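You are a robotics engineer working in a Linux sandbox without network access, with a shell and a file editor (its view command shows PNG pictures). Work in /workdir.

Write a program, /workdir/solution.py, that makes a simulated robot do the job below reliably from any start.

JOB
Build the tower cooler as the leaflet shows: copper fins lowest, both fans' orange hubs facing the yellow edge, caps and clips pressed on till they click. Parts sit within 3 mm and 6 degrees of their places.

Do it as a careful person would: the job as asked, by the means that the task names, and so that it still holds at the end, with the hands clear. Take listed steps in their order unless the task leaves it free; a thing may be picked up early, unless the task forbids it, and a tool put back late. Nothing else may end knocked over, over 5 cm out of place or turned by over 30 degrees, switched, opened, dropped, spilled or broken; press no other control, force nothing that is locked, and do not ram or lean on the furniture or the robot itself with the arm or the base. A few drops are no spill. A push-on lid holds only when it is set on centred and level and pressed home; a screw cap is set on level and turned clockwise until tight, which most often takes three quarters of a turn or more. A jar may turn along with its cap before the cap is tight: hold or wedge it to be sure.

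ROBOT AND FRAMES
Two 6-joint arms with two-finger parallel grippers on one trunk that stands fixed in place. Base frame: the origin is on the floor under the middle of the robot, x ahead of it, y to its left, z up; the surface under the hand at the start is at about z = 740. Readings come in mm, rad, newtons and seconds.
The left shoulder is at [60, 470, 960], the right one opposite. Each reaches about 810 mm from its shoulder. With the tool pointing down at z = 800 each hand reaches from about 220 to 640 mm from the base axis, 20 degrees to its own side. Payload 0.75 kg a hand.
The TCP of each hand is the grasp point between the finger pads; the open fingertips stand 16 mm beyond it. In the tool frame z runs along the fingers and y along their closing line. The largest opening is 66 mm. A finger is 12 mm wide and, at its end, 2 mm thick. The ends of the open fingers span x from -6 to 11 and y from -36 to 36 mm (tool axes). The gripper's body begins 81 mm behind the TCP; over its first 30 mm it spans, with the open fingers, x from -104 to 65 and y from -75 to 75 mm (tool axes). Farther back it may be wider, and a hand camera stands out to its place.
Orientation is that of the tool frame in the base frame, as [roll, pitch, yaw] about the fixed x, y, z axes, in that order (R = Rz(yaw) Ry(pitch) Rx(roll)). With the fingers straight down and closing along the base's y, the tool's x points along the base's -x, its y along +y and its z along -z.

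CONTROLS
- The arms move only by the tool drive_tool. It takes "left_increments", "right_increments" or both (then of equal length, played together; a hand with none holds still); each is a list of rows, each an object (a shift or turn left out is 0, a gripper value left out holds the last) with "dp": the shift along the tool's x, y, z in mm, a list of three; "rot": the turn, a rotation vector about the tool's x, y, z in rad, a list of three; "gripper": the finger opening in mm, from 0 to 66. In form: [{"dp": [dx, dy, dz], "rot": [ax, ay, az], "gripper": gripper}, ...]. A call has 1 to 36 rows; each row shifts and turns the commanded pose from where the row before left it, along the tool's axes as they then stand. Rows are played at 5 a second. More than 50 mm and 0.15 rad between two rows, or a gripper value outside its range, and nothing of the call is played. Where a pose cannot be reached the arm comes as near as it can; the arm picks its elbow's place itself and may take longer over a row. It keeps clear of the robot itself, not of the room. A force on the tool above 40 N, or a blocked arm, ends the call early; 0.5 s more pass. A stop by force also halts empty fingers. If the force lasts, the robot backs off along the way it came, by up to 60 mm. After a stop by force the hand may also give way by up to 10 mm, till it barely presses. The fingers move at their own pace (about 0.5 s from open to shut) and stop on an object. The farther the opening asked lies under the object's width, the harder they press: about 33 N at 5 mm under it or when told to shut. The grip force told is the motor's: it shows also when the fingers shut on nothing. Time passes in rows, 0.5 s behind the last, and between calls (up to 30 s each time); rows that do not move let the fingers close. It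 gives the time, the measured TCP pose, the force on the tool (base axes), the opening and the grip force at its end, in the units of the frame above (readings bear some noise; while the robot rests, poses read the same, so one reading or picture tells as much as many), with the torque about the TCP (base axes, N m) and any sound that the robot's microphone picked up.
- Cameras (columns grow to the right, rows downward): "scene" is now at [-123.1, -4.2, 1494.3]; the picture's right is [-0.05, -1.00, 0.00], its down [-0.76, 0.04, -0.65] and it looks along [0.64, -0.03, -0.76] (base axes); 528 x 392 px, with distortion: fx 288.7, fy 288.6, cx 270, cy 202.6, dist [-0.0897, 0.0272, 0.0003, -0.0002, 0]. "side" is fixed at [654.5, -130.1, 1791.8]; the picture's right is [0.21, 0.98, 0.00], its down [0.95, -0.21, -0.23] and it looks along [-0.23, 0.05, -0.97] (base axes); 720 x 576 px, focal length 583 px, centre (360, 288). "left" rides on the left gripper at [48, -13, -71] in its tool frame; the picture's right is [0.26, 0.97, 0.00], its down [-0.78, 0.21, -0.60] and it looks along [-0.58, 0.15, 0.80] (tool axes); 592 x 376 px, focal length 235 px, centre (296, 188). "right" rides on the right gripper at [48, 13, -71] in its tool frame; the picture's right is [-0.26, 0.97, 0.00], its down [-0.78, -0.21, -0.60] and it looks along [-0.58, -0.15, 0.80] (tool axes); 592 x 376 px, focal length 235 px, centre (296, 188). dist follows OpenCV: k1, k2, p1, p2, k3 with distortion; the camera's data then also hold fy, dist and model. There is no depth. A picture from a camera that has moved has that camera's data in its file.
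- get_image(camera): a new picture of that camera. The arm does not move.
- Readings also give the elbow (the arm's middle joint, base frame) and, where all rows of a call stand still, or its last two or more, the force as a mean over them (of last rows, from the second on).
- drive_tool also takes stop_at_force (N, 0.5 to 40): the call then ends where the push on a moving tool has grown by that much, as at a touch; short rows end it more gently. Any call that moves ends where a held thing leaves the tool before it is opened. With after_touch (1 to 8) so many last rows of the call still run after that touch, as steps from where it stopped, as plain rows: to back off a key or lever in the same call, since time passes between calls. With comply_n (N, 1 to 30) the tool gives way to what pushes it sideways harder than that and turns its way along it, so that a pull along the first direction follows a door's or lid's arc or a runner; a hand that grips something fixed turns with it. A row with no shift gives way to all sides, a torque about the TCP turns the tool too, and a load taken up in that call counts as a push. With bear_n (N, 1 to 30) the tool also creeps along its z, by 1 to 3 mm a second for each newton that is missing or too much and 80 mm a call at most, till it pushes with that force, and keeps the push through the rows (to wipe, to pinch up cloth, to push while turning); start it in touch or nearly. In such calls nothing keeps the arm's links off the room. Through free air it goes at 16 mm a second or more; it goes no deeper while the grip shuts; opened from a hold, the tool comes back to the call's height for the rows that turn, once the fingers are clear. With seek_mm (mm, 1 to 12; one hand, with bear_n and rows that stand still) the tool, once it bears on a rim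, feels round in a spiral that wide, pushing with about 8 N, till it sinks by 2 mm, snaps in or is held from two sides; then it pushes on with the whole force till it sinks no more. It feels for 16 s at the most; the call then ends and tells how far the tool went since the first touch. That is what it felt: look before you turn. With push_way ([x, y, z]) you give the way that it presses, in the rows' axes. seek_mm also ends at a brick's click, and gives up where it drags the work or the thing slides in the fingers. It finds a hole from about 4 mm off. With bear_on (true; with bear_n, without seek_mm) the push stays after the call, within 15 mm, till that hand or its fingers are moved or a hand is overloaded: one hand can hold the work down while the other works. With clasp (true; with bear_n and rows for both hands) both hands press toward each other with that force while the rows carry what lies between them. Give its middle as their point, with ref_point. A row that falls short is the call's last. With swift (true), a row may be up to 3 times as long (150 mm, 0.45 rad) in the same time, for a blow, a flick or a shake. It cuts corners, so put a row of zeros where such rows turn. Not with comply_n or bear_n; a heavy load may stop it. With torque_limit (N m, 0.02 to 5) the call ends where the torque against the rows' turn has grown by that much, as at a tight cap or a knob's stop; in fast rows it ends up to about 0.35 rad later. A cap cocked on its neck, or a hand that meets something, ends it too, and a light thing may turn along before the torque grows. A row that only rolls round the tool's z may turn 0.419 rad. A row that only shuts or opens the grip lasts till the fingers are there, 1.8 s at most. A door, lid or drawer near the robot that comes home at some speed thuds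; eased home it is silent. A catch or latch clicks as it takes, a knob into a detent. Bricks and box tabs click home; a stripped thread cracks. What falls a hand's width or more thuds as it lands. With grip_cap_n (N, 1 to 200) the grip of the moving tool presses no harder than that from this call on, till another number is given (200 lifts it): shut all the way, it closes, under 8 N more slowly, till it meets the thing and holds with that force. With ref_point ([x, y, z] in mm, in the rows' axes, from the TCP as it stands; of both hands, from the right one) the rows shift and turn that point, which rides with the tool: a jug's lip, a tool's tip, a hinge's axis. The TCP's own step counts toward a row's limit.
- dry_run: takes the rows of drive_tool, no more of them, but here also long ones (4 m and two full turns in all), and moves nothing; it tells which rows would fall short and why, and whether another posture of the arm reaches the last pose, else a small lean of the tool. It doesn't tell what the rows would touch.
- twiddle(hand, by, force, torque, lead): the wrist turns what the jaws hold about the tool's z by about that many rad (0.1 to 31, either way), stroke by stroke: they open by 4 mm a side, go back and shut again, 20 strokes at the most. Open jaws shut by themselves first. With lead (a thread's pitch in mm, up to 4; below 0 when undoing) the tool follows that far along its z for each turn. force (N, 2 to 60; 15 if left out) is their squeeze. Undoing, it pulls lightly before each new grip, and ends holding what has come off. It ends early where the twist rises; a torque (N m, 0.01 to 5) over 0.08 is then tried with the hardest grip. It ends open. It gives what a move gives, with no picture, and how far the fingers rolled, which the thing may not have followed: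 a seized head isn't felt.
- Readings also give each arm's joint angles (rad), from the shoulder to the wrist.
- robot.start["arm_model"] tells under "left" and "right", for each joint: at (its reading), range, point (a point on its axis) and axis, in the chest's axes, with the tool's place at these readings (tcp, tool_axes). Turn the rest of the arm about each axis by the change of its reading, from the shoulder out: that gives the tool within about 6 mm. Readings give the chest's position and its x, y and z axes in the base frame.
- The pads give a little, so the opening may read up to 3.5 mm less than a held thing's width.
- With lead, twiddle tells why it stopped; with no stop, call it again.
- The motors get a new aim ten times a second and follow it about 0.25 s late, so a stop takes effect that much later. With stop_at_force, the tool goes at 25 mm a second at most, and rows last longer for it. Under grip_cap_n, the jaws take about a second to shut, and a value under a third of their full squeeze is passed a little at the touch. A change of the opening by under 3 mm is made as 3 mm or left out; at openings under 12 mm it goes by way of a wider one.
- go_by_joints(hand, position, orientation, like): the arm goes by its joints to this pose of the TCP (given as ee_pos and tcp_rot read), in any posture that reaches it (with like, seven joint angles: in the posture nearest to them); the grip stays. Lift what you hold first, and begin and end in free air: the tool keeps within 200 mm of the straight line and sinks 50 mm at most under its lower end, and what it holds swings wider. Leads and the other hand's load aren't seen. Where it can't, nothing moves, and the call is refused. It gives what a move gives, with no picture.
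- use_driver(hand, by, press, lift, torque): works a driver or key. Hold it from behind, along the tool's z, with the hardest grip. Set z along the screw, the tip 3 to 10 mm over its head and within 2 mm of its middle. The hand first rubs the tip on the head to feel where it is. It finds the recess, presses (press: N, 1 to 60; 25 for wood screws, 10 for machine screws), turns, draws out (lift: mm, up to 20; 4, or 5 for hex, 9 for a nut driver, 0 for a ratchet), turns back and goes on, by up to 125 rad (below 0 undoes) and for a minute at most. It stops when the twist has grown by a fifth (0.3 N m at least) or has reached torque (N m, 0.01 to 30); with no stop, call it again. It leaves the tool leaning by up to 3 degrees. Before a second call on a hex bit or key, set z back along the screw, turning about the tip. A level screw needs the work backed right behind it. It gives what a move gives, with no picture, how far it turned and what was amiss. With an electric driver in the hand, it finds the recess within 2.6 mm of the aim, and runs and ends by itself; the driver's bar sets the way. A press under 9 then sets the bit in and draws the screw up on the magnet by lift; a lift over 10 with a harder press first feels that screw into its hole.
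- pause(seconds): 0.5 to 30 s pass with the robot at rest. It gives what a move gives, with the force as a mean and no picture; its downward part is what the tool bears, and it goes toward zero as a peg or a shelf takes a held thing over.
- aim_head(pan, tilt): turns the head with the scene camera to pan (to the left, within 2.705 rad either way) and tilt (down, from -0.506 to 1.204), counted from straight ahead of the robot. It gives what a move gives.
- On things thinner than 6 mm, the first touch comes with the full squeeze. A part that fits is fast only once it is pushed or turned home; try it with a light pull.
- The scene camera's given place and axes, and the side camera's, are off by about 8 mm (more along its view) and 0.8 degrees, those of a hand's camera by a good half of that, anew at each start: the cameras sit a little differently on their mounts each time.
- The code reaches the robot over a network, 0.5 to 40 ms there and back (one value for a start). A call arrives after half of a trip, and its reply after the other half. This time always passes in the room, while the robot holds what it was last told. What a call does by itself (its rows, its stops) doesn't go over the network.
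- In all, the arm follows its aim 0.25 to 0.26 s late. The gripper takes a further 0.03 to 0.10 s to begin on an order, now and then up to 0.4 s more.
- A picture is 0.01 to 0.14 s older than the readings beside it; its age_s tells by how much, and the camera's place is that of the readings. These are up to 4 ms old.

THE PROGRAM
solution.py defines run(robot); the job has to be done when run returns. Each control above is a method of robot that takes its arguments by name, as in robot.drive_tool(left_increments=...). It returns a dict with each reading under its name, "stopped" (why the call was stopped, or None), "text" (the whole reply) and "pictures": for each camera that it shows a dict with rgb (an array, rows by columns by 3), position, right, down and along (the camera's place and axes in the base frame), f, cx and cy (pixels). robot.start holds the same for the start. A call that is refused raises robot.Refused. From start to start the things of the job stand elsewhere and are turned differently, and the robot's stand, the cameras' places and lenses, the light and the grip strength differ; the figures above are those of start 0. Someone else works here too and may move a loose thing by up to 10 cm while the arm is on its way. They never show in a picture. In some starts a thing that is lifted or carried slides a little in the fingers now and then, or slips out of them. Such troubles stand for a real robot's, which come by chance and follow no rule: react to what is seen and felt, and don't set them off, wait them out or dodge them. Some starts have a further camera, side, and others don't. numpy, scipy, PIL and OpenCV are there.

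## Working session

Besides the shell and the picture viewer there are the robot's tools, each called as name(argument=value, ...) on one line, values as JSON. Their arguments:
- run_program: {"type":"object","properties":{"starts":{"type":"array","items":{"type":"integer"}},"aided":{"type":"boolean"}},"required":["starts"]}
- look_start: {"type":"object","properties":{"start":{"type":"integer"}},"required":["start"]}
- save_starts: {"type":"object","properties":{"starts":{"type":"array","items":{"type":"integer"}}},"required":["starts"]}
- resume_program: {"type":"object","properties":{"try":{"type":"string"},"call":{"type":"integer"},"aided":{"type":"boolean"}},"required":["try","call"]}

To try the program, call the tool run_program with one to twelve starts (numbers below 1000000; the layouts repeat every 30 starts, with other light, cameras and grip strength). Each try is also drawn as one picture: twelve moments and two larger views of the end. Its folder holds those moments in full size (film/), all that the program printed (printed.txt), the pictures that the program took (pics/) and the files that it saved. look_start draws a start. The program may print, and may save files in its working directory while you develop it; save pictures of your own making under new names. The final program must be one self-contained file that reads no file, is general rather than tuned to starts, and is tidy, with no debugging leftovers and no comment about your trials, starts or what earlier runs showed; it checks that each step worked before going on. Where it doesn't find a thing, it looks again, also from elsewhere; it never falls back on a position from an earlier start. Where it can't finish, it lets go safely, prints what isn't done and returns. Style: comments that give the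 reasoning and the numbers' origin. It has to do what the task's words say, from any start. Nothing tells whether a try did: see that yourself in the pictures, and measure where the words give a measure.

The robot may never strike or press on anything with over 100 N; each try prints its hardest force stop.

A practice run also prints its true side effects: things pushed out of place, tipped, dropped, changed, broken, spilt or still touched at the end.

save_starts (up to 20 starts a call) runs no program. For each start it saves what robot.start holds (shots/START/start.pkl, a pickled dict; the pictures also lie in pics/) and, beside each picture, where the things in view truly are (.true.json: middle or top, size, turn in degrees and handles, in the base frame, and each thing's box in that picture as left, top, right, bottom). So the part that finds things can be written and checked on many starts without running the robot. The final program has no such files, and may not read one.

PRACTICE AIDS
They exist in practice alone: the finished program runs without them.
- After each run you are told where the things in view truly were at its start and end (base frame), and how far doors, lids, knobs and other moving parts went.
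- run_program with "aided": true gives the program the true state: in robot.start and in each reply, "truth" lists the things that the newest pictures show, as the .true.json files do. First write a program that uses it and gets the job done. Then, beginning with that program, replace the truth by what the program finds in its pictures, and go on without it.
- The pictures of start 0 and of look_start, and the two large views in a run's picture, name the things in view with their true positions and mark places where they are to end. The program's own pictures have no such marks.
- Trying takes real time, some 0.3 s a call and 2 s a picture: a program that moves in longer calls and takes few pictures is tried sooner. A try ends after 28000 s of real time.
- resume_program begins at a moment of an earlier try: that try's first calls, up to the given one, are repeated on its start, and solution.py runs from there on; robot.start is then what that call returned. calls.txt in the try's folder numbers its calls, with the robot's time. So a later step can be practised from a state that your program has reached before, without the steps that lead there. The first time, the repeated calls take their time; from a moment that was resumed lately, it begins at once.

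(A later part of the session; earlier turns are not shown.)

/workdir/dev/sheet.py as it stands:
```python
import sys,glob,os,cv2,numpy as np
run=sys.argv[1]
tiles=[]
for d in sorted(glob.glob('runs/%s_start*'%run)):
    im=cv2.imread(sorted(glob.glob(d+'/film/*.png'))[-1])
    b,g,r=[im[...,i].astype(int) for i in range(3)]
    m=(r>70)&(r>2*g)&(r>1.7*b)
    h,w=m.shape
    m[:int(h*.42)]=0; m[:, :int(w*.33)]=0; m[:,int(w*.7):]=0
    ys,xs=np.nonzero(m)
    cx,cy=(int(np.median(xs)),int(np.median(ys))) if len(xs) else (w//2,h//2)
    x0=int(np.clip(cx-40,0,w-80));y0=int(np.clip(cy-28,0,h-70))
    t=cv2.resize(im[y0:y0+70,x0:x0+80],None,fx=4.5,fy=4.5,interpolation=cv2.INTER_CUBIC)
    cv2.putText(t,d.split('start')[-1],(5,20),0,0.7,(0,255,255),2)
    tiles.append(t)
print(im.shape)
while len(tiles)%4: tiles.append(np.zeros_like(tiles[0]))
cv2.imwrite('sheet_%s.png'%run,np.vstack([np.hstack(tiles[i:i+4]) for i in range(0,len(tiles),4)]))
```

run_program(starts=[360,361,362,363,364,365,366,367,368,369,370,371])

```text
start 360: the program ran to its end; ended at 1442 s after 749 calls; force stops 0; side effects: none; picture: runs/098_start360/film.png
truly, at the start (base frame, mm): cooler core middle [403.0, -77.0, 796.0], turned -84.0 degrees; fan cradle middle [518.0, -254.0, 751.0], turned -66.0 degrees; copper fin pack middle [432.0, 110.0, 759.0], turned -79.0 degrees; copper fin pack middle [485.0, 231.0, 759.0], turned -79.0 degrees; aluminium fin pack middle [338.0, 202.0, 759.0], turned -79.0 degrees; aluminium fin pack middle [506.0, 125.0, 759.0], turned -79.0 degrees; aluminium fin pack middle [359.0, 96.0, 759.0], turned -79.0 degrees; aluminium fin pack middle [411.0, 216.0, 759.0], turned -79.0 degrees; top cover middle [566.0, -87.0, 744.0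], turned 158.0 degrees; cooler fan middle [311.0, -354.0, 780.0], turned -81.0 degrees; cooler fan middle [697.0, -383.0, 780.0], turned -149.0 degrees; pipe cap middle [460.0, -477.0, 754.0], turned -30.0 degrees; pipe cap middle [699.0, -233.0, 746.0], turned 47.0 degrees; pipe cap middle [387.0, -494.0, 746.0], turned -125.0 degrees; pipe cap middle [360.0, -434.0, 746.0], turned -169.0 degrees; fan clip middle [461.0, -392.0, 754.0], turned 172.0 degrees
truly, at the end (base frame, mm): cooler core middle [381.0, -44.0, 796.0], turned -82.0 degrees; fan cradle middle [381.0, -44.0, 779.0], turned -82.0 degrees; copper fin pack middle [381.0, -44.0, 788.0], turned -82.0 degrees; copper fin pack middle [381.0, -44.0, 797.0], turned -82.0 degrees; aluminium fin pack middle [381.0, -43.0, 822.0], turned -82.0 degrees; aluminium fin pack middle [381.0, -44.0, 814.0], turned -82.0 degrees; aluminium fin pack middle [381.0, -44.0, 805.0], turned -82.0 degrees; aluminium fin pack middle [381.0, -43.0, 830.0], turned -82.0 degrees; top cover middle [381.0, -43.0, 839.0], turned -82.0 degrees; cooler fan middle [346.0, -50.0, 817.0], turned -82.0 degrees; cooler fan middle [417.0, -39.0, 817.0], turned -82.0 degrees; pipe cap middle [367.0, -28.0, 850.0], turned 25.0 degrees; pipe cap middle [395.0, -59.0, 850.0], turned 24.0 degrees; pipe cap middle [371.0, -62.0, 850.0], turned -70.0 degrees; pipe cap middle [390.0, -25.0, 850.0], turned -114.0 degrees; fan clip middle [376.0, -10.0, 856.0], turned -82.0 degrees
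Once more, as the right arm fell short.
Once more, as the left arm fell short.
Once more, as the right arm fell short.
Once more, as the left arm fell short.
Once more, as the right arm fell short.
Once more, as the left arm fell short.
Once more, as the right arm fell short.
Once more, as the left arm fell short.
Once more, as the right arm fell short.
Once more, as the left arm fell short.
Once more, as the right arm fell short.
Once more, as the left arm fell short.
Once more, as the right arm fell short.
Once more, as the left arm fell short.
Once more, as the right arm fell short.
Once more, as the left arm fell short.
Once more, as the right arm fell short.
Once more, as the left arm fell short.
Once more, as the right arm fell short.
Once more, as the left arm fell short.
Once more, as the right arm fell short.
Once more, as the left arm fell short.
Once more, as the right arm fell short.
Once more, as the left arm fell short.
Once more, as the right arm fell short.
Once more, as the left arm fell short.
Once more, as the right arm fell short.
Once more, as the left arm fell short.
Once more, as the right arm fell short.
Once more, as the left arm fell short.
Stopped, as the clip could not be put on.
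Not put on: clip.

start 361: the program ran to its end; ended at 1307 s after 886 calls; force stops 0; side effects: none; picture: runs/098_start361/film.png
truly, at the start (base frame, mm): cooler core middle [597.0, -41.0, 796.0], turned 175.0 degrees; fan cradle middle [335.0, -31.0, 751.0], turned 8.0 degrees; copper fin pack middle [442.0, 138.0, 759.0], turned -76.0 degrees; copper fin pack middle [489.0, 261.0, 759.0], turned -76.0 degrees; aluminium fin pack middle [343.0, 225.0, 759.0], turned -76.0 degrees; aluminium fin pack middle [515.0, 156.0, 759.0], turned -76.0 degrees; aluminium fin pack middle [369.0, 120.0, 759.0], turned -76.0 degrees; aluminium fin pack middle [416.0, 243.0, 759.0], turned -76.0 degrees; top cover middle [463.0, 16.0, 744.0], turned 15.0 degrees; cooler fan middle [469.0, -147.0, 780.0], turned -164.0 degrees; cooler fan middle [338.0, -442.0, 780.0], turned -17.0 degrees; pipe cap middle [590.0, -176.0, 746.0], turned -111.0 degrees; pipe cap middle [558.0, -265.0, 746.0], turned 145.0 degrees; pipe cap middle [497.0, -221.0, 746.0], turned -50.0 degrees; pipe cap middle [660.0, -212.0, 746.0], turned 79.0 degrees; fan clip middle [313.0, -286.0, 754.0], turned 38.0 degrees
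truly, at the end (base frame, mm): cooler core middle [350.0, -17.0, 796.0], turned -124.0 degrees; fan cradle middle [350.0, -16.0, 779.0], turned 57.0 degrees; copper fin pack middle [350.0, -17.0, 788.0], turned -124.0 degrees; copper fin pack middle [350.0, -16.0, 797.0], turned -124.0 degrees; aluminium fin pack middle [350.0, -16.0, 814.0], turned -124.0 degrees; aluminium fin pack middle [350.0, -17.0, 822.0], turned -124.0 degrees; aluminium fin pack middle [350.0, -17.0, 805.0], turned -124.0 degrees; aluminium fin pack middle [351.0, -17.0, 830.0], turned -124.0 degrees; top cover middle [351.0, -17.0, 839.0], turned 56.0 degrees; cooler fan middle [321.0, 2.0, 817.0], turned -123.0 degrees; cooler fan middle [379.0, -36.0, 817.0], turned -124.0 degrees; pipe cap middle [369.0, -9.0, 850.0], turned -88.0 degrees; pipe cap middle [331.0, -24.0, 850.0], turned 166.0 degrees; pipe cap middle [349.0, 4.0, 850.0], turned -26.0 degrees; pipe cap middle [351.0, -38.0, 850.0], turned 117.0 degrees; fan clip middle [331.0, -45.0, 856.0], turned -123.0 degrees
Once more, as the fingers met something beside the core.
The cooler is built.

start 362: the program ran to its end; ended at 1118 s after 796 calls; force stops 0; side effects: none; picture: runs/098_start362/film.png
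truly, at the start (base frame, mm): cooler core middle [501.0, 58.0, 796.0], turned 112.0 degrees; fan cradle middle [476.0, -90.0, 751.0], turned -92.0 degrees; copper fin pack middle [491.0, 247.0, 759.0], turned -83.0 degrees; copper fin pack middle [552.0, 363.0, 759.0], turned -83.0 degrees; aluminium fin pack middle [403.0, 345.0, 759.0], turned -83.0 degrees; aluminium fin pack middle [565.0, 256.0, 759.0], turned -83.0 degrees; aluminium fin pack middle [416.0, 238.0, 759.0], turned -83.0 degrees; aluminium fin pack middle [478.0, 354.0, 759.0], turned -83.0 degrees; top cover middle [671.0, -102.0, 744.0], turned 107.0 degrees; cooler fan middle [551.0, -282.0, 780.0], turned 92.0 degrees; cooler fan middle [327.0, -76.0, 780.0], turned 156.0 degrees; pipe cap middle [279.0, 77.0, 746.0], turned -112.0 degrees; pipe cap middle [335.0, -256.0, 746.0], turned 106.0 degrees; pipe cap middle [345.0, -206.0, 746.0], turned 73.0 degrees; pipe cap middle [614.0, -88.0, 746.0], turned 170.0 degrees; fan clip middle [681.0, -242.0, 746.0], turned -162.0 degrees
truly, at the end (base frame, mm): cooler core middle [366.0, -14.0, 796.0], turned 124.0 degrees; fan cradle middle [366.0, -14.0, 779.0], turned -55.0 degrees; copper fin pack middle [366.0, -14.0, 788.0], turned -55.0 degrees; copper fin pack middle [366.0, -14.0, 797.0], turned -56.0 degrees; aluminium fin pack middle [366.0, -15.0, 822.0], turned -56.0 degrees; aluminium fin pack middle [366.0, -15.0, 814.0], turned -56.0 degrees; aluminium fin pack middle [366.0, -15.0, 805.0], turned -56.0 degrees; aluminium fin pack middle [366.0, -15.0, 830.0], turned -56.0 degrees; top cover middle [365.0, -14.0, 839.0], turned 124.0 degrees; cooler fan middle [394.0, 6.0, 817.0], turned 124.0 degrees; cooler fan middle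 [337.0, -34.0, 817.0], turned 124.0 degrees; pipe cap middle [366.0, 7.0, 850.0], turned -78.0 degrees; pipe cap middle [365.0, -35.0, 850.0], turned 123.0 degrees; pipe cap middle [385.0, -22.0, 850.0], turned 74.0 degrees; pipe cap middle [346.0, -7.0, 850.0], turned -148.0 degrees; fan clip middle [347.0, 14.0, 856.0], turned 124.0 degrees
Once more, as the cover is not where it was.
Once more, as the cap cannot be lifted out of the way.
The cooler is built.

start 363: the program ran to its end; ended at 1323 s after 898 calls; force stops 0; side effects: none; picture: runs/098_start363/film.png
truly, at the start (base frame, mm): cooler core middle [586.0, 35.0, 796.0], turned 95.0 degrees; fan cradle middle [440.0, -36.0, 751.0], turned 67.0 degrees; copper fin pack middle [464.0, 210.0, 759.0], turned -81.0 degrees; copper fin pack middle [522.0, 328.0, 759.0], turned -81.0 degrees; aluminium fin pack middle [374.0, 305.0, 759.0], turned -81.0 degrees; aluminium fin pack middle [538.0, 221.0, 759.0], turned -81.0 degrees; aluminium fin pack middle [390.0, 198.0, 759.0], turned -81.0 degrees; aluminium fin pack middle [448.0, 316.0, 759.0], turned -81.0 degrees; top cover middle [577.0, -125.0, 744.0], turned -114.0 degrees; cooler fan middle [347.0, -157.0, 780.0], turned -87.0 degrees; cooler fan middle [570.0, -364.0, 780.0], turned -15.0 degrees; pipe cap middle [514.0, -148.0, 746.0], turned -174.0 degrees; pipe cap middle [640.0, -230.0, 746.0], turned 138.0 degrees; pipe cap middle [564.0, -120.0, 754.0], turned 49.0 degrees; pipe cap middle [643.0, -275.0, 746.0], turned 112.0 degrees; fan clip middle [559.0, -263.0, 746.0], turned -12.0 degrees
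truly, at the end (base frame, mm): cooler core middle [339.0, 5.0, 796.0], turned 91.0 degrees; fan cradle middle [339.0, 5.0, 779.0], turned 91.0 degrees; copper fin pack middle [339.0, 4.0, 788.0], turned -89.0 degrees; copper fin pack middle [338.0, 5.0, 797.0], turned -89.0 degrees; aluminium fin pack middle [338.0, 5.0, 814.0], turned -89.0 degrees; aluminium fin pack middle [338.0, 4.0, 822.0], turned -89.0 degrees; aluminium fin pack middle [338.0, 5.0, 805.0], turned -89.0 degrees; aluminium fin pack middle [338.0, 5.0, 830.0], turned -89.0 degrees; top cover middle [338.0, 4.0, 839.0], turned -89.0 degrees; cooler fan middle [303.0, 3.0, 817.0], turned 91.0 degrees; cooler fan middle [374.0, 5.0, 817.0], turned 91.0 degrees; pipe cap middle [351.0, -12.0, 850.0], turned -143.0 degrees; pipe cap middle [326.0, 22.0, 850.0], turned 168.0 degrees; pipe cap middle [350.0, 22.0, 850.0], turned 166.0 degrees; pipe cap middle [327.0, -12.0, 850.0], turned 163.0 degrees; fan clip middle [338.0, 39.0, 856.0], turned 91.0 degrees
Once more, as the right arm stopped in row 8 (right hand): the held thing left the tool.
Once more, as the right arm stopped in row 15 (right hand): the held thing left the tool.
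The cooler is built.

start 364: the program ran to its end; ended at 1137 s after 798 calls; force stops 0; side effects: none; picture: runs/098_start364/film.png
truly, at the start (base frame, mm): cooler core middle [495.0, 22.0, 796.0], turned -87.0 degrees; fan cradle middle [338.0, -137.0, 751.0], turned -112.0 degrees; copper fin pack middle [390.0, 202.0, 759.0], turned -119.0 degrees; copper fin pack middle [507.0, 261.0, 759.0], turned -119.0 degrees; aluminium fin pack middle [376.0, 333.0, 759.0], turned -119.0 degrees; aluminium fin pack middle [456.0, 166.0, 759.0], turned -119.0 degrees; aluminium fin pack middle [324.0, 238.0, 759.0], turned -119.0 degrees; aluminium fin pack middle [442.0, 297.0, 759.0], turned -119.0 degrees; top cover middle [504.0, -113.0, 744.0], turned -67.0 degrees; cooler fan middle [649.0, -337.0, 780.0], turned -100.0 degrees; cooler fan middle [593.0, -251.0, 780.0], turned -174.0 degrees; pipe cap middle [652.0, -176.0, 746.0], turned 163.0 degrees; pipe cap middle [524.0, -331.0, 746.0], turned 13.0 degrees; pipe cap middle [589.0, -162.0, 746.0], turned -89.0 degrees; pipe cap middle [379.0, -7.0, 746.0], turned -31.0 degrees; fan clip middle [467.0, -199.0, 746.0], turned -93.0 degrees
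truly, at the end (base frame, mm): cooler core middle [339.0, 10.0, 796.0], turned -87.0 degrees; fan cradle middle [339.0, 10.0, 779.0], turned -87.0 degrees; copper fin pack middle [339.0, 10.0, 788.0], turned -87.0 degrees; copper fin pack middle [339.0, 10.0, 797.0], turned -87.0 degrees; aluminium fin pack middle [339.0, 10.0, 822.0], turned 93.0 degrees; aluminium fin pack middle [339.0, 10.0, 814.0], turned -87.0 degrees; aluminium fin pack middle [339.0, 10.0, 805.0], turned -87.0 degrees; aluminium fin pack middle [339.0, 10.0, 830.0], turned 93.0 degrees; top cover middle [339.0, 11.0, 839.0], turned 93.0 degrees; cooler fan middle [374.0, 11.0, 817.0], turned -87.0 degrees; cooler fan middle [304.0, 8.0, 817.0], turned -87.0 degrees; pipe cap middle [352.0, -6.0, 850.0], turned -145.0 degrees; pipe cap middle [326.0, 27.0, 850.0], turned 64.0 degrees; pipe cap middle [350.0, 28.0, 850.0], turned -53.0 degrees; pipe cap middle [328.0, -7.0, 850.0], turned -57.0 degrees; fan clip middle [337.0, 44.0, 856.0], turned -86.0 degrees
Once more, as the right arm stopped in row 5 (right hand): the held thing left the tool.
Once more, as the left arm stopped in row 18 (left hand): the held thing left the tool.
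The cooler is built.

start 365: the program ran to its end; ended at 854 s after 607 calls; force stops 0; side effects: none; picture: runs/098_start365/film.png
truly, at the start (base frame, mm): cooler core middle [383.0, 85.0, 796.0], turned -90.0 degrees; fan cradle middle [318.0, -66.0, 751.0], turned -96.0 degrees; copper fin pack middle [508.0, 258.0, 759.0], turned -84.0 degrees; copper fin pack middle [572.0, 373.0, 759.0], turned -84.0 degrees; aluminium fin pack middle [422.0, 358.0, 759.0], turned -84.0 degrees; aluminium fin pack middle [582.0, 266.0, 759.0], turned -84.0 degrees; aluminium fin pack middle [433.0, 250.0, 759.0], turned -84.0 degrees; aluminium fin pack middle [497.0, 365.0, 759.0], turned -84.0 degrees; top cover middle [272.0, -222.0, 744.0], turned -114.0 degrees; cooler fan middle [522.0, -267.0, 780.0], turned -87.0 degrees; cooler fan middle [536.0, -180.0, 780.0], turned 165.0 degrees; pipe cap middle [603.0, -40.0, 746.0], turned -95.0 degrees; pipe cap middle [438.0, -17.0, 746.0], turned -9.0 degrees; pipe cap middle [561.0, 52.0, 746.0], turned 78.0 degrees; pipe cap middle [437.0, -49.0, 746.0], turned -7.0 degrees; fan clip middle [298.0, -185.0, 752.0], turned 68.0 degrees
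truly, at the end (base frame, mm): cooler core middle [331.0, 16.0, 796.0], turned -91.0 degrees; fan cradle middle [330.0, 17.0, 779.0], turned 90.0 degrees; copper fin pack middle [330.0, 16.0, 788.0], turned -90.0 degrees; copper fin pack middle [331.0, 16.0, 797.0], turned -91.0 degrees; aluminium fin pack middle [331.0, 16.0, 822.0], turned -91.0 degrees; aluminium fin pack middle [331.0, 16.0, 814.0], turned -91.0 degrees; aluminium fin pack middle [331.0, 16.0, 805.0], turned -91.0 degrees; aluminium fin pack middle [331.0, 16.0, 830.0], turned -90.0 degrees; top cover middle [331.0, 17.0, 839.0], turned -91.0 degrees; cooler fan middle [366.0, 16.0, 817.0], turned -90.0 degrees; cooler fan middle [295.0, 17.0, 817.0], turned -91.0 degrees; pipe cap middle [342.0, -1.0, 850.0], turned -48.0 degrees; pipe cap middle [318.0, -1.0, 850.0], turned 4.0 degrees; pipe cap middle [343.0, 33.0, 850.0], turned 64.0 degrees; pipe cap middle [319.0, 33.0, 850.0], turned 6.0 degrees; fan clip middle [331.0, 50.0, 856.0], turned -91.0 degrees
The cooler is built.

start 366: the program ran to its end; ended at 1070 s after 750 calls; force stops 0; side effects: none; picture: runs/098_start366/film.png
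truly, at the start (base frame, mm): cooler core middle [439.0, 14.0, 796.0], turned 80.0 degrees; fan cradle middle [419.0, -142.0, 751.0], turned -96.0 degrees; copper fin pack middle [545.0, 190.0, 759.0], turned -73.0 degrees; copper fin pack middle [585.0, 315.0, 759.0], turned -73.0 degrees; aluminium fin pack middle [441.0, 272.0, 759.0], turned -73.0 degrees; aluminium fin pack middle [616.0, 212.0, 759.0], turned -73.0 degrees; aluminium fin pack middle [473.0, 168.0, 759.0], turned -73.0 degrees; aluminium fin pack middle [513.0, 293.0, 759.0], turned -73.0 degrees; top cover middle [594.0, 49.0, 744.0], turned -30.0 degrees; cooler fan middle [554.0, -203.0, 780.0], turned -101.0 degrees; cooler fan middle [650.0, -189.0, 780.0], turned 124.0 degrees; pipe cap middle [302.0, -39.0, 746.0], turned -46.0 degrees; pipe cap middle [634.0, -103.0, 746.0], turned 31.0 degrees; pipe cap middle [341.0, 51.0, 746.0], turned -31.0 degrees; pipe cap middle [697.0, -267.0, 746.0], turned 132.0 degrees; fan clip middle [349.0, -356.0, 746.0], turned 70.0 degrees
truly, at the end (base frame, mm): cooler core middle [350.0, 12.0, 796.0], turned 79.0 degrees; fan cradle middle [350.0, 12.0, 779.0], turned -101.0 degrees; copper fin pack middle [350.0, 12.0, 788.0], turned -101.0 degrees; copper fin pack middle [349.0, 13.0, 797.0], turned -101.0 degrees; aluminium fin pack middle [350.0, 12.0, 814.0], turned -101.0 degrees; aluminium fin pack middle [349.0, 12.0, 830.0], turned -101.0 degrees; aluminium fin pack middle [350.0, 12.0, 805.0], turned -101.0 degrees; aluminium fin pack middle [349.0, 12.0, 822.0], turned -101.0 degrees; top cover middle [349.0, 12.0, 839.0], turned 79.0 degrees; cooler fan middle [384.0, 5.0, 817.0], turned 79.0 degrees; cooler fan middle [315.0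, 19.0, 817.0], turned 79.0 degrees; pipe cap middle [358.0, -7.0, 850.0], turned -71.0 degrees; pipe cap middle [341.0, 31.0, 850.0], turned 141.0 degrees; pipe cap middle [365.0, 27.0, 850.0], turned -6.0 degrees; pipe cap middle [335.0, -2.0, 850.0], turned -176.0 degrees; fan clip middle [356.0, 46.0, 856.0], turned -101.0 degrees
Once more, as the right arm stopped in row 23 (right hand): the held thing left the tool.
Once more, as the left arm stopped in row 7 (left hand): the held thing left the tool.
The cooler is built.

start 367: the program ran to its end; ended at 1024 s after 717 calls; force stops 0; side effects: none; picture: runs/098_start367/film.png
truly, at the start (base frame, mm): cooler core middle [494.0, -109.0, 796.0], turned -91.0 degrees; fan cradle middle [314.0, 47.0, 751.0], turned 180.0 degrees; copper fin pack middle [527.0, 93.0, 759.0], turned -76.0 degrees; copper fin pack middle [574.0, 216.0, 759.0], turned -76.0 degrees; aluminium fin pack middle [428.0, 180.0, 759.0], turned -76.0 degrees; aluminium fin pack middle [600.0, 111.0, 759.0], turned -76.0 degrees; aluminium fin pack middle [455.0, 75.0, 759.0], turned -76.0 degrees; aluminium fin pack middle [501.0, 198.0, 759.0], turned -76.0 degrees; top cover middle [657.0, -223.0, 744.0], turned 43.0 degrees; cooler fan middle [732.0, -374.0, 780.0], turned 166.0 degrees; cooler fan middle [645.0, -412.0, 780.0], turned -85.0 degrees; pipe cap middle [373.0, -137.0, 746.0], turned 79.0 degrees; pipe cap middle [490.0, -201.0, 746.0], turned -6.0 degrees; pipe cap middle [581.0, -322.0, 746.0], turned -14.0 degrees; pipe cap middle [422.0, -297.0, 754.0], turned -78.0 degrees; fan clip middle [648.0, -95.0, 746.0], turned -152.0 degrees
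truly, at the end (base frame, mm): cooler core middle [347.0, -16.0, 796.0], turned -100.0 degrees; fan cradle middle [348.0, -16.0, 779.0], turned -100.0 degrees; copper fin pack middle [347.0, -16.0, 797.0], turned -100.0 degrees; copper fin pack middle [347.0, -16.0, 788.0], turned -100.0 degrees; aluminium fin pack middle [347.0, -16.0, 814.0], turned -100.0 degrees; aluminium fin pack middle [347.0, -16.0, 830.0], turned -100.0 degrees; aluminium fin pack middle [347.0, -16.0, 805.0], turned -101.0 degrees; aluminium fin pack middle [347.0, -16.0, 822.0], turned -100.0 degrees; top cover middle [347.0, -16.0, 839.0], turned 80.0 degrees; cooler fan middle [382.0, -23.0, 817.0], turned -100.0 degrees; cooler fan middle [313.0, -10.0, 817.0], turned -100.0 degrees; pipe cap middle [333.0, -30.0, 850.0], turned 25.0 degrees; pipe cap middle [362.0, -1.0, 850.0], turned 14.0 degrees; pipe cap middle [339.0, 3.0, 850.0], turned 37.0 degrees; pipe cap middle [356.0, -35.0, 850.0], turned -57.0 degrees; fan clip middle [341.0, -49.0, 856.0], turned -100.0 degrees
The cooler is built.

start 368: the program ran to its end; ended at 1321 s after 920 calls; force stops 0; side effects: none; picture: runs/098_start368/film.png
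truly, at the start (base frame, mm): cooler core middle [499.0, -94.0, 796.0], turned -165.0 degrees; fan cradle middle [407.0, -229.0, 751.0], turned -94.0 degrees; copper fin pack middle [448.0, 112.0, 759.0], turned -68.0 degrees; copper fin pack middle [478.0, 240.0, 759.0], turned -68.0 degrees; aluminium fin pack middle [339.0, 184.0, 759.0], turned -68.0 degrees; aluminium fin pack middle [518.0, 140.0, 759.0], turned -68.0 degrees; aluminium fin pack middle [379.0, 84.0, 759.0], turned -68.0 degrees; aluminium fin pack middle [408.0, 212.0, 759.0], turned -68.0 degrees; top cover middle [261.0, -344.0, 744.0], turned -7.0 degrees; cooler fan middle [522.0, -231.0, 780.0], turned 152.0 degrees; cooler fan middle [531.0, -347.0, 780.0], turned -67.0 degrees; pipe cap middle [453.0, -480.0, 746.0], turned -171.0 degrees; pipe cap middle [645.0, -362.0, 746.0], turned 119.0 degrees; pipe cap middle [360.0, -74.0, 746.0], turned -41.0 degrees; pipe cap middle [570.0, -415.0, 746.0], turned 88.0 degrees; fan clip middle [381.0, -302.0, 750.0], turned 90.0 degrees
truly, at the end (base frame, mm): cooler core middle [318.0, -28.0, 796.0], turned -127.0 degrees; fan cradle middle [318.0, -28.0, 779.0], turned -127.0 degrees; copper fin pack middle [318.0, -28.0, 788.0], turned -127.0 degrees; copper fin pack middle [318.0, -28.0, 797.0], turned -127.0 degrees; aluminium fin pack middle [318.0, -28.0, 814.0], turned -127.0 degrees; aluminium fin pack middle [318.0, -28.0, 830.0], turned -127.0 degrees; aluminium fin pack middle [318.0, -28.0, 805.0], turned -127.0 degrees; aluminium fin pack middle [318.0, -28.0, 822.0], turned -127.0 degrees; top cover middle [318.0, -27.0, 839.0], turned 53.0 degrees; cooler fan middle [290.0, -7.0, 817.0], turned -128.0 degrees; cooler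 fan middle [346.0, -50.0, 817.0], turned -128.0 degrees; pipe cap middle [317.0, -48.0, 850.0], turned -116.0 degrees; pipe cap middle [298.0, -34.0, 850.0], turned 171.0 degrees; pipe cap middle [338.0, -21.0, 850.0], turned -25.0 degrees; pipe cap middle [319.0, -7.0, 850.0], turned 160.0 degrees; fan clip middle [298.0, -55.0, 856.0], turned -127.0 degrees
Once more, as the core is not where it was.
Once more, as the right arm cannot reach a pose.
Once more, as the cap seems to lie where it cannot be taken.
Once more, as the cap seems to lie where it cannot be taken.
The cooler is built.

start 369: the program ran to its end; ended at 939 s after 664 calls; force stops 0; side effects: none; picture: runs/098_start369/film.png
truly, at the start (base frame, mm): cooler core middle [500.0, -85.0, 796.0], turned -90.0 degrees; fan cradle middle [491.0, -239.0, 751.0], turned -80.0 degrees; copper fin pack middle [511.0, 110.0, 759.0], turned -88.0 degrees; copper fin pack middle [582.0, 221.0, 759.0], turned -88.0 degrees; aluminium fin pack middle [433.0, 216.0, 759.0], turned -88.0 degrees; aluminium fin pack middle [586.0, 113.0, 759.0], turned -88.0 degrees; aluminium fin pack middle [436.0, 108.0, 759.0], turned -88.0 degrees; aluminium fin pack middle [508.0, 218.0, 759.0], turned -88.0 degrees; top cover middle [624.0, -63.0, 744.0], turned 154.0 degrees; cooler fan middle [312.0, -463.0, 780.0], turned -164.0 degrees; cooler fan middle [650.0, -480.0, 780.0], turned 24.0 degrees; pipe cap middle [374.0, -245.0, 746.0], turned -12.0 degrees; pipe cap middle [629.0, -202.0, 746.0], turned -164.0 degrees; pipe cap middle [460.0, 12.0, 746.0], turned 133.0 degrees; pipe cap middle [300.0, -240.0, 746.0], turned -120.0 degrees; fan clip middle [536.0, -363.0, 746.0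], turned -176.0 degrees
truly, at the end (base frame, mm): cooler core middle [333.0, -4.0, 796.0], turned -106.0 degrees; fan cradle middle [333.0, -3.0, 779.0], turned -106.0 degrees; copper fin pack middle [334.0, -4.0, 788.0], turned -106.0 degrees; copper fin pack middle [334.0, -4.0, 797.0], turned -106.0 degrees; aluminium fin pack middle [333.0, -4.0, 814.0], turned -106.0 degrees; aluminium fin pack middle [333.0, -4.0, 830.0], turned -106.0 degrees; aluminium fin pack middle [334.0, -3.0, 805.0], turned -106.0 degrees; aluminium fin pack middle [333.0, -4.0, 822.0], turned -106.0 degrees; top cover middle [334.0, -3.0, 839.0], turned -106.0 degrees; cooler fan middle [299.0, 6.0, 817.0], turned -106.0 degrees; cooler fan middle [367.0, -12.0, 817.0], turned -106.0 degrees; pipe cap middle [317.0, -17.0, 850.0], turned 24.0 degrees; pipe cap middle [340.0, -23.0, 850.0], turned -135.0 degrees; pipe cap middle [349.0, 9.0, 850.0], turned 121.0 degrees; pipe cap middle [326.0, 16.0, 850.0], turned -103.0 degrees; fan clip middle [342.0, 29.0, 856.0], turned -106.0 degrees
The cooler is built.

start 370: the program ran to its end; ended at 1140 s after 746 calls; force stops 0; side effects: none; picture: runs/098_start370/film.png
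truly, at the start (base frame, mm): cooler core middle [519.0, -58.0, 796.0], turned -88.0 degrees; fan cradle middle [353.0, -227.0, 751.0], turned 174.0 degrees; copper fin pack middle [487.0, 116.0, 759.0], turned -80.0 degrees; copper fin pack middle [542.0, 236.0, 759.0], turned -80.0 degrees; aluminium fin pack middle [394.0, 209.0, 759.0], turned -80.0 degrees; aluminium fin pack middle [561.0, 130.0, 759.0], turned -80.0 degrees; aluminium fin pack middle [413.0, 103.0, 759.0], turned -80.0 degrees; aluminium fin pack middle [468.0, 222.0, 759.0], turned -80.0 degrees; top cover middle [395.0, -105.0, 744.0], turned 91.0 degrees; cooler fan middle [435.0, -242.0, 780.0], turned -96.0 degrees; cooler fan middle [631.0, -291.0, 780.0], turned -156.0 degrees; pipe cap middle [616.0, -184.0, 746.0], turned 84.0 degrees; pipe cap middle [320.0, -467.0, 746.0], turned -133.0 degrees; pipe cap middle [667.0, -451.0, 746.0], turned -18.0 degrees; pipe cap middle [659.0, -204.0, 746.0], turned 167.0 degrees; fan clip middle [314.0, -104.0, 746.0], turned 29.0 degrees
truly, at the end (base frame, mm): cooler core middle [354.0, -21.0, 796.0], turned -64.0 degrees; fan cradle middle [354.0, -21.0, 779.0], turned -64.0 degrees; copper fin pack middle [354.0, -22.0, 788.0], turned -64.0 degrees; copper fin pack middle [354.0, -21.0, 797.0], turned -64.0 degrees; aluminium fin pack middle [354.0, -21.0, 814.0], turned -64.0 degrees; aluminium fin pack middle [354.0, -21.0, 830.0], turned -64.0 degrees; aluminium fin pack middle [354.0, -21.0, 805.0], turned -64.0 degrees; aluminium fin pack middle [354.0, -21.0, 822.0], turned -64.0 degrees; top cover middle [354.0, -20.0, 839.0], turned -64.0 degrees; cooler fan middle [322.0, -37.0, 817.0], turned -64.0 degrees; cooler fan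 middle [386.0, -6.0, 817.0], turned -64.0 degrees; pipe cap middle [357.0, 0.0, 850.0], turned 106.0 degrees; pipe cap middle [336.0, -11.0, 850.0], turned -80.0 degrees; pipe cap middle [350.0, -41.0, 850.0], turned 35.0 degrees; pipe cap middle [372.0, -31.0, 850.0], turned -154.0 degrees; fan clip middle [339.0, 10.0, 856.0], turned 116.0 degrees
Once more, as the clip is not where it was.
Once more, as the left arm cannot reach a pose.
Once more, as the fingers met something beside the core.
The cooler is built.

start 371: the program ran to its end; ended at 919 s after 657 calls; force stops 0; side effects: none; picture: runs/098_start371/film.png
truly, at the start (base frame, mm): cooler core middle [449.0, 31.0, 796.0], turned -95.0 degrees; fan cradle middle [457.0, -115.0, 751.0], turned -111.0 degrees; copper fin pack middle [421.0, 203.0, 759.0], turned -109.0 degrees; copper fin pack middle [527.0, 280.0, 759.0], turned -109.0 degrees; aluminium fin pack middle [385.0, 329.0, 759.0], turned -109.0 degrees; aluminium fin pack middle [492.0, 178.0, 759.0], turned -109.0 degrees; aluminium fin pack middle [350.0, 227.0, 759.0], turned -109.0 degrees; aluminium fin pack middle [456.0, 305.0, 759.0], turned -109.0 degrees; top cover middle [597.0, -113.0, 744.0], turned -105.0 degrees; cooler fan middle [687.0, -329.0, 780.0], turned -150.0 degrees; cooler fan middle [629.0, 36.0, 780.0], turned -68.0 degrees; pipe cap middle [578.0, -5.0, 746.0], turned -7.0 degrees; pipe cap middle [601.0, -109.0, 754.0], turned -85.0 degrees; pipe cap middle [374.0, -227.0, 746.0], turned 174.0 degrees; pipe cap middle [296.0, -101.0, 746.0], turned -150.0 degrees; fan clip middle [382.0, -374.0, 746.0], turned 88.0 degrees
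truly, at the end (base frame, mm): cooler core middle [330.0, 7.0, 796.0], turned -95.0 degrees; fan cradle middle [331.0, 7.0, 779.0], turned -96.0 degrees; copper fin pack middle [331.0, 7.0, 788.0], turned -96.0 degrees; copper fin pack middle [330.0, 6.0, 797.0], turned -96.0 degrees; aluminium fin pack middle [330.0, 6.0, 822.0], turned -96.0 degrees; aluminium fin pack middle [330.0, 6.0, 814.0], turned -96.0 degrees; aluminium fin pack middle [330.0, 7.0, 805.0], turned -96.0 degrees; aluminium fin pack middle [330.0, 7.0, 830.0], turned -96.0 degrees; top cover middle [331.0, 6.0, 839.0], turned -96.0 degrees; cooler fan middle [296.0, 11.0, 817.0], turned -96.0 degrees; cooler fan middle [366.0, 4.0, 817.0], turned -95.0 degrees; pipe cap middle [341.0, -11.0, 850.0], turned 67.0 degrees; pipe cap middle [320.0, 25.0, 850.0], turned -58.0 degrees; pipe cap middle [317.0, -9.0, 850.0], turned -161.0 degrees; pipe cap middle [344.0, 22.0, 850.0], turned -152.0 degrees; fan clip middle [327.0, -27.0, 856.0], turned 85.0 degrees
Once more, as the core is not where it was.
The cooler is built.
```

```bash
cd /workdir && ls runs/098_start360/pics | wc -l && ls runs/098_start360/pics | tail -30 | tr '\n' ' ' && tail -75 runs/098_start360/calls.txt | cut -c1-260; python dev/sheet.py 098 2>&1 | tail -3
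```

```text
258
644_right.json 644_right.png 650_left.json 650_left.png 653_right.json 653_right.png 655_right.json 655_right.png 661_right.json 661_right.png 663_right.json 663_right.png 665_left.json 665_left.png 667_left.json 667_left.png 678_left.json 678_left.png 680_left.json 680_left.png 694_right.json 694_right.png 696_right.json 696_right.png 702_right.json 702_right.png 706_right.json 706_right.png 712_right.json 712_right.png 675 996.2 s drive_tool
676 1006.7 s drive_tool
677 1012.0 s drive_tool
678 1014.8 s drive_tool
679 1025.4 s drive_tool
680 1030.8 s drive_tool
681 1033.5 s drive_tool
682 1044.0 s drive_tool
683 1049.3 s drive_tool
684 1052.0 s drive_tool
685 1062.7 s drive_tool
686 1068.0 s drive_tool
687 1070.8 s drive_tool
688 1081.1 s drive_tool
689 1086.5 s drive_tool
690 1089.2 s drive_tool
691 1099.5 s drive_tool
692 1104.8 s drive_tool
693 1107.4 s drive_tool
694 1117.6 s drive_tool
695 1123.0 s drive_tool
696 1125.7 s drive_tool
697 1136.1 s drive_tool
698 1141.5 s drive_tool
699 1144.2 s drive_tool
700 1154.7 s drive_tool
701 1160.0 s drive_tool
702 1162.8 s drive_tool
703 1173.2 s drive_tool
704 1178.6 s drive_tool
705 1181.1 s drive_tool
706 1191.4 s drive_tool
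707 1196.7 s drive_tool
708 1199.5 s drive_tool
709 1209.6 s drive_tool
710 1215.0 s drive_tool
711 1217.7 s drive_tool
712 1227.7 s drive_tool
713 1233.0 s drive_tool
714 1235.8 s drive_tool
715 1245.6 s drive_tool
716 1251.2 s drive_tool
717 1252.2 s drive_tool
718 1254.9 s drive_tool
719 1265.0 s drive_tool
720 1270.4 s drive_tool
721 1273.1 s drive_tool
722 1283.0 s drive_tool
723 1288.4 s drive_tool
724 1291.1 s drive_tool
725 1301.5 s drive_tool
726 1306.8 s drive_tool
727 1309.5 s drive_tool
728 1319.7 s drive_tool
729 1325.0 s drive_tool
730 1327.7 s drive_tool
731 1337.8 s drive_tool
732 1343.1 s drive_tool
733 1345.8 s drive_tool
734 1355.9 s drive_tool
735 1361.3 s drive_tool
736 1364.0 s drive_tool
737 1374.2 s drive_tool
738 1379.5 s drive_tool
739 1382.1 s drive_tool
740 1392.5 s drive_tool
741 1397.8 s drive_tool
742 1400.6 s drive_tool
743 1410.7 s drive_tool
744 1416.0 s drive_tool
745 1418.8 s drive_tool
746 1428.8 s drive_tool
747 1434.2 s drive_tool
748 1436.9 s drive_tool
749 1442.0 s drive_tool
(400, 640, 3)
```

View /workdir/runs/098_start360/film.png

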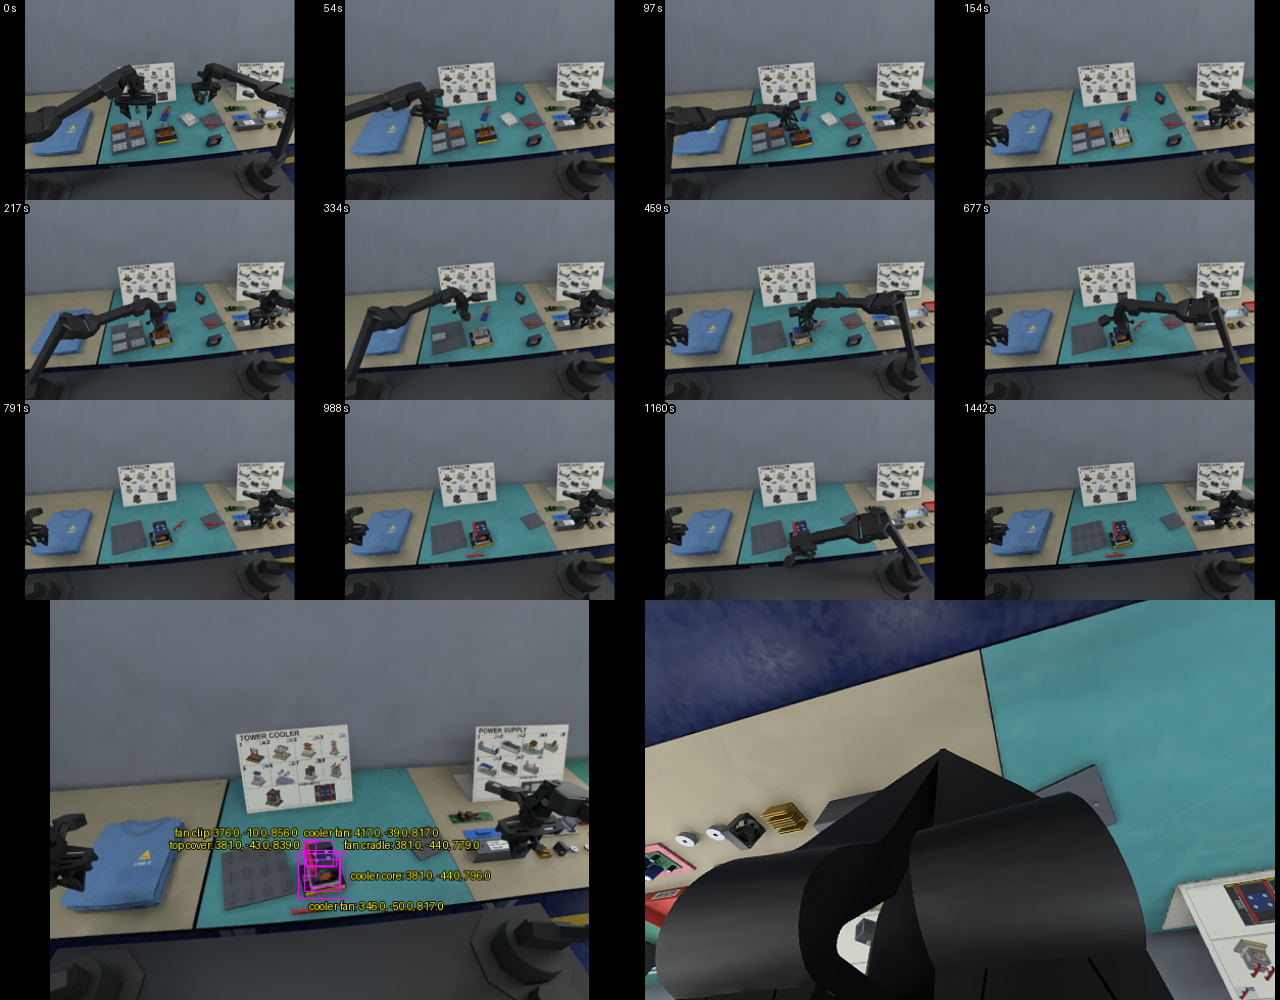

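```bash
cd /workdir && ls runs/098_start360/pics/*.png | xargs -n1 basename | tail -42 | tr '\n' ' '; echo; sed -n 560,665p runs/098_start360/calls.txt | awk '{printf "%s %s %s | ", $1,$2,$4}'; echo; cat dev/p2c.py | head -30; grep -n "fell short" -r src | cut -c1-200
```

```text
416_right.png 422_right.png 425_right.png 439_right.png 441_right.png 447_right.png 450_right.png 466_right.png 468_right.png 475_right.png 477_right.png 483_right.png 485_right.png 487_right.png 493_right.png 496_right.png 512_right.png 514_right.png 520_right.png 523_right.png 583_right.png 606_right.png 610_right.png 612_right.png 615_right.png 621_right.png 623_right.png 644_right.png 650_left.png 653_right.png 655_right.png 661_right.png 663_right.png 665_left.png 667_left.png 678_left.png 680_left.png 694_right.png 696_right.png 702_right.png 706_right.png 712_right.png 
560 744.8 get_image | 561 748.8 drive_tool | 562 748.9 get_image | 563 750.6 drive_tool | 564 750.6 get_image | 565 751.4 drive_tool | 566 752.1 drive_tool | 567 752.9 drive_tool | 568 754.4 drive_tool | 569 756.3 drive_tool | 570 756.3 get_image | 571 763.2 drive_tool | 572 763.2 get_image | 573 766.3 drive_tool | 574 767.0 drive_tool | 575 767.7 drive_tool | 576 768.5 drive_tool | 577 769.2 drive_tool | 578 770.0 drive_tool | 579 770.9 drive_tool | 580 772.7 drive_tool | 581 774.2 drive_tool | 582 775.1 drive_tool | 583 775.9 drive_tool | 584 776.6 drive_tool | 585 778.1 drive_tool | 586 778.8 drive_tool | 587 779.6 drive_tool | 588 780.5 drive_tool | 589 781.2 drive_tool | 590 781.9 drive_tool | 591 782.7 drive_tool | 592 783.4 drive_tool | 593 783.4 get_image | 594 785.0 drive_tool | 595 786.7 drive_tool | 596 790.8 drive_tool | 597 795.4 drive_tool | 598 795.4 get_image | 599 800.3 drive_tool | 600 804.2 drive_tool |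 601 804.3 get_image | 602 806.1 drive_tool | 603 806.1 get_image | 604 807.9 drive_tool | 605 808.6 drive_tool | 606 809.4 drive_tool | 607 810.9 drive_tool | 608 812.9 drive_tool | 609 812.9 get_image | 610 819.7 drive_tool | 611 819.7 get_image | 612 823.2 drive_tool | 613 823.3 get_image | 614 825.4 drive_tool | 615 825.4 get_image | 616 826.2 drive_tool | 617 826.9 drive_tool | 618 827.6 drive_tool | 619 828.3 drive_tool | 620 829.1 drive_tool | 621 830.6 drive_tool | 622 831.9 drive_tool | 623 833.8 drive_tool | 624 837.8 drive_tool | 625 837.8 get_image | 626 843.0 drive_tool | 627 843.0 get_image | 628 845.3 drive_tool | 629 846.0 drive_tool | 630 846.8 drive_tool | 631 847.5 drive_tool | 632 849.2 drive_tool | 633 852.5 drive_tool | 634 853.5 drive_tool | 635 854.4 drive_tool | 636 855.3 drive_tool | 637 856.2 drive_tool | 638 857.8 drive_tool | 639 864.3 drive_tool | 640 868.2 drive_tool | 641 868.2 get_image | 642 870.0 drive_tool | 643 870.0 get_image | 644 870.8 drive_tool | 645 871.5 drive_tool | 646 872.3 drive_tool | 647 873.8 drive_tool | 648 875.7 drive_tool | 649 875.7 get_image | 650 883.7 drive_tool | 651 884.5 drive_tool | 652 884.5 get_image | 653 886.7 drive_tool | 654 888.2 drive_tool | 655 889.1 drive_tool | 656 890.6 drive_tool | 657 892.2 drive_tool | 658 892.2 get_image | 659 901.0 drive_tool | 660 903.7 drive_tool | 661 914.1 drive_tool | 662 919.4 drive_tool | 663 922.2 drive_tool | 664 932.3 drive_tool | 665 937.6 drive_tool | 
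import sys,glob,os
d='/workdir/runs/%03d_start%s/'%(int(sys.argv[1]),sys.argv[2])
pics=sorted(int(os.path.basename(f).split('_')[0]) for f in glob.glob(d+'pics/*.png') if not os.path.basename(f).startswith('000'))
calls=[int(l.split()[0]) for l in open(d+'calls.txt') if 'get_image' in l]
m=dict(zip(pics,calls)); print(len(pics),len(calls),{int(p):m[int(p)] for p in sys.argv[3:]})
src/e_arm.py:155:                raise Trouble("the %s arm %s" % (self.side, (self.reply["stopped"] or "fell short").split(";")[0]))
```

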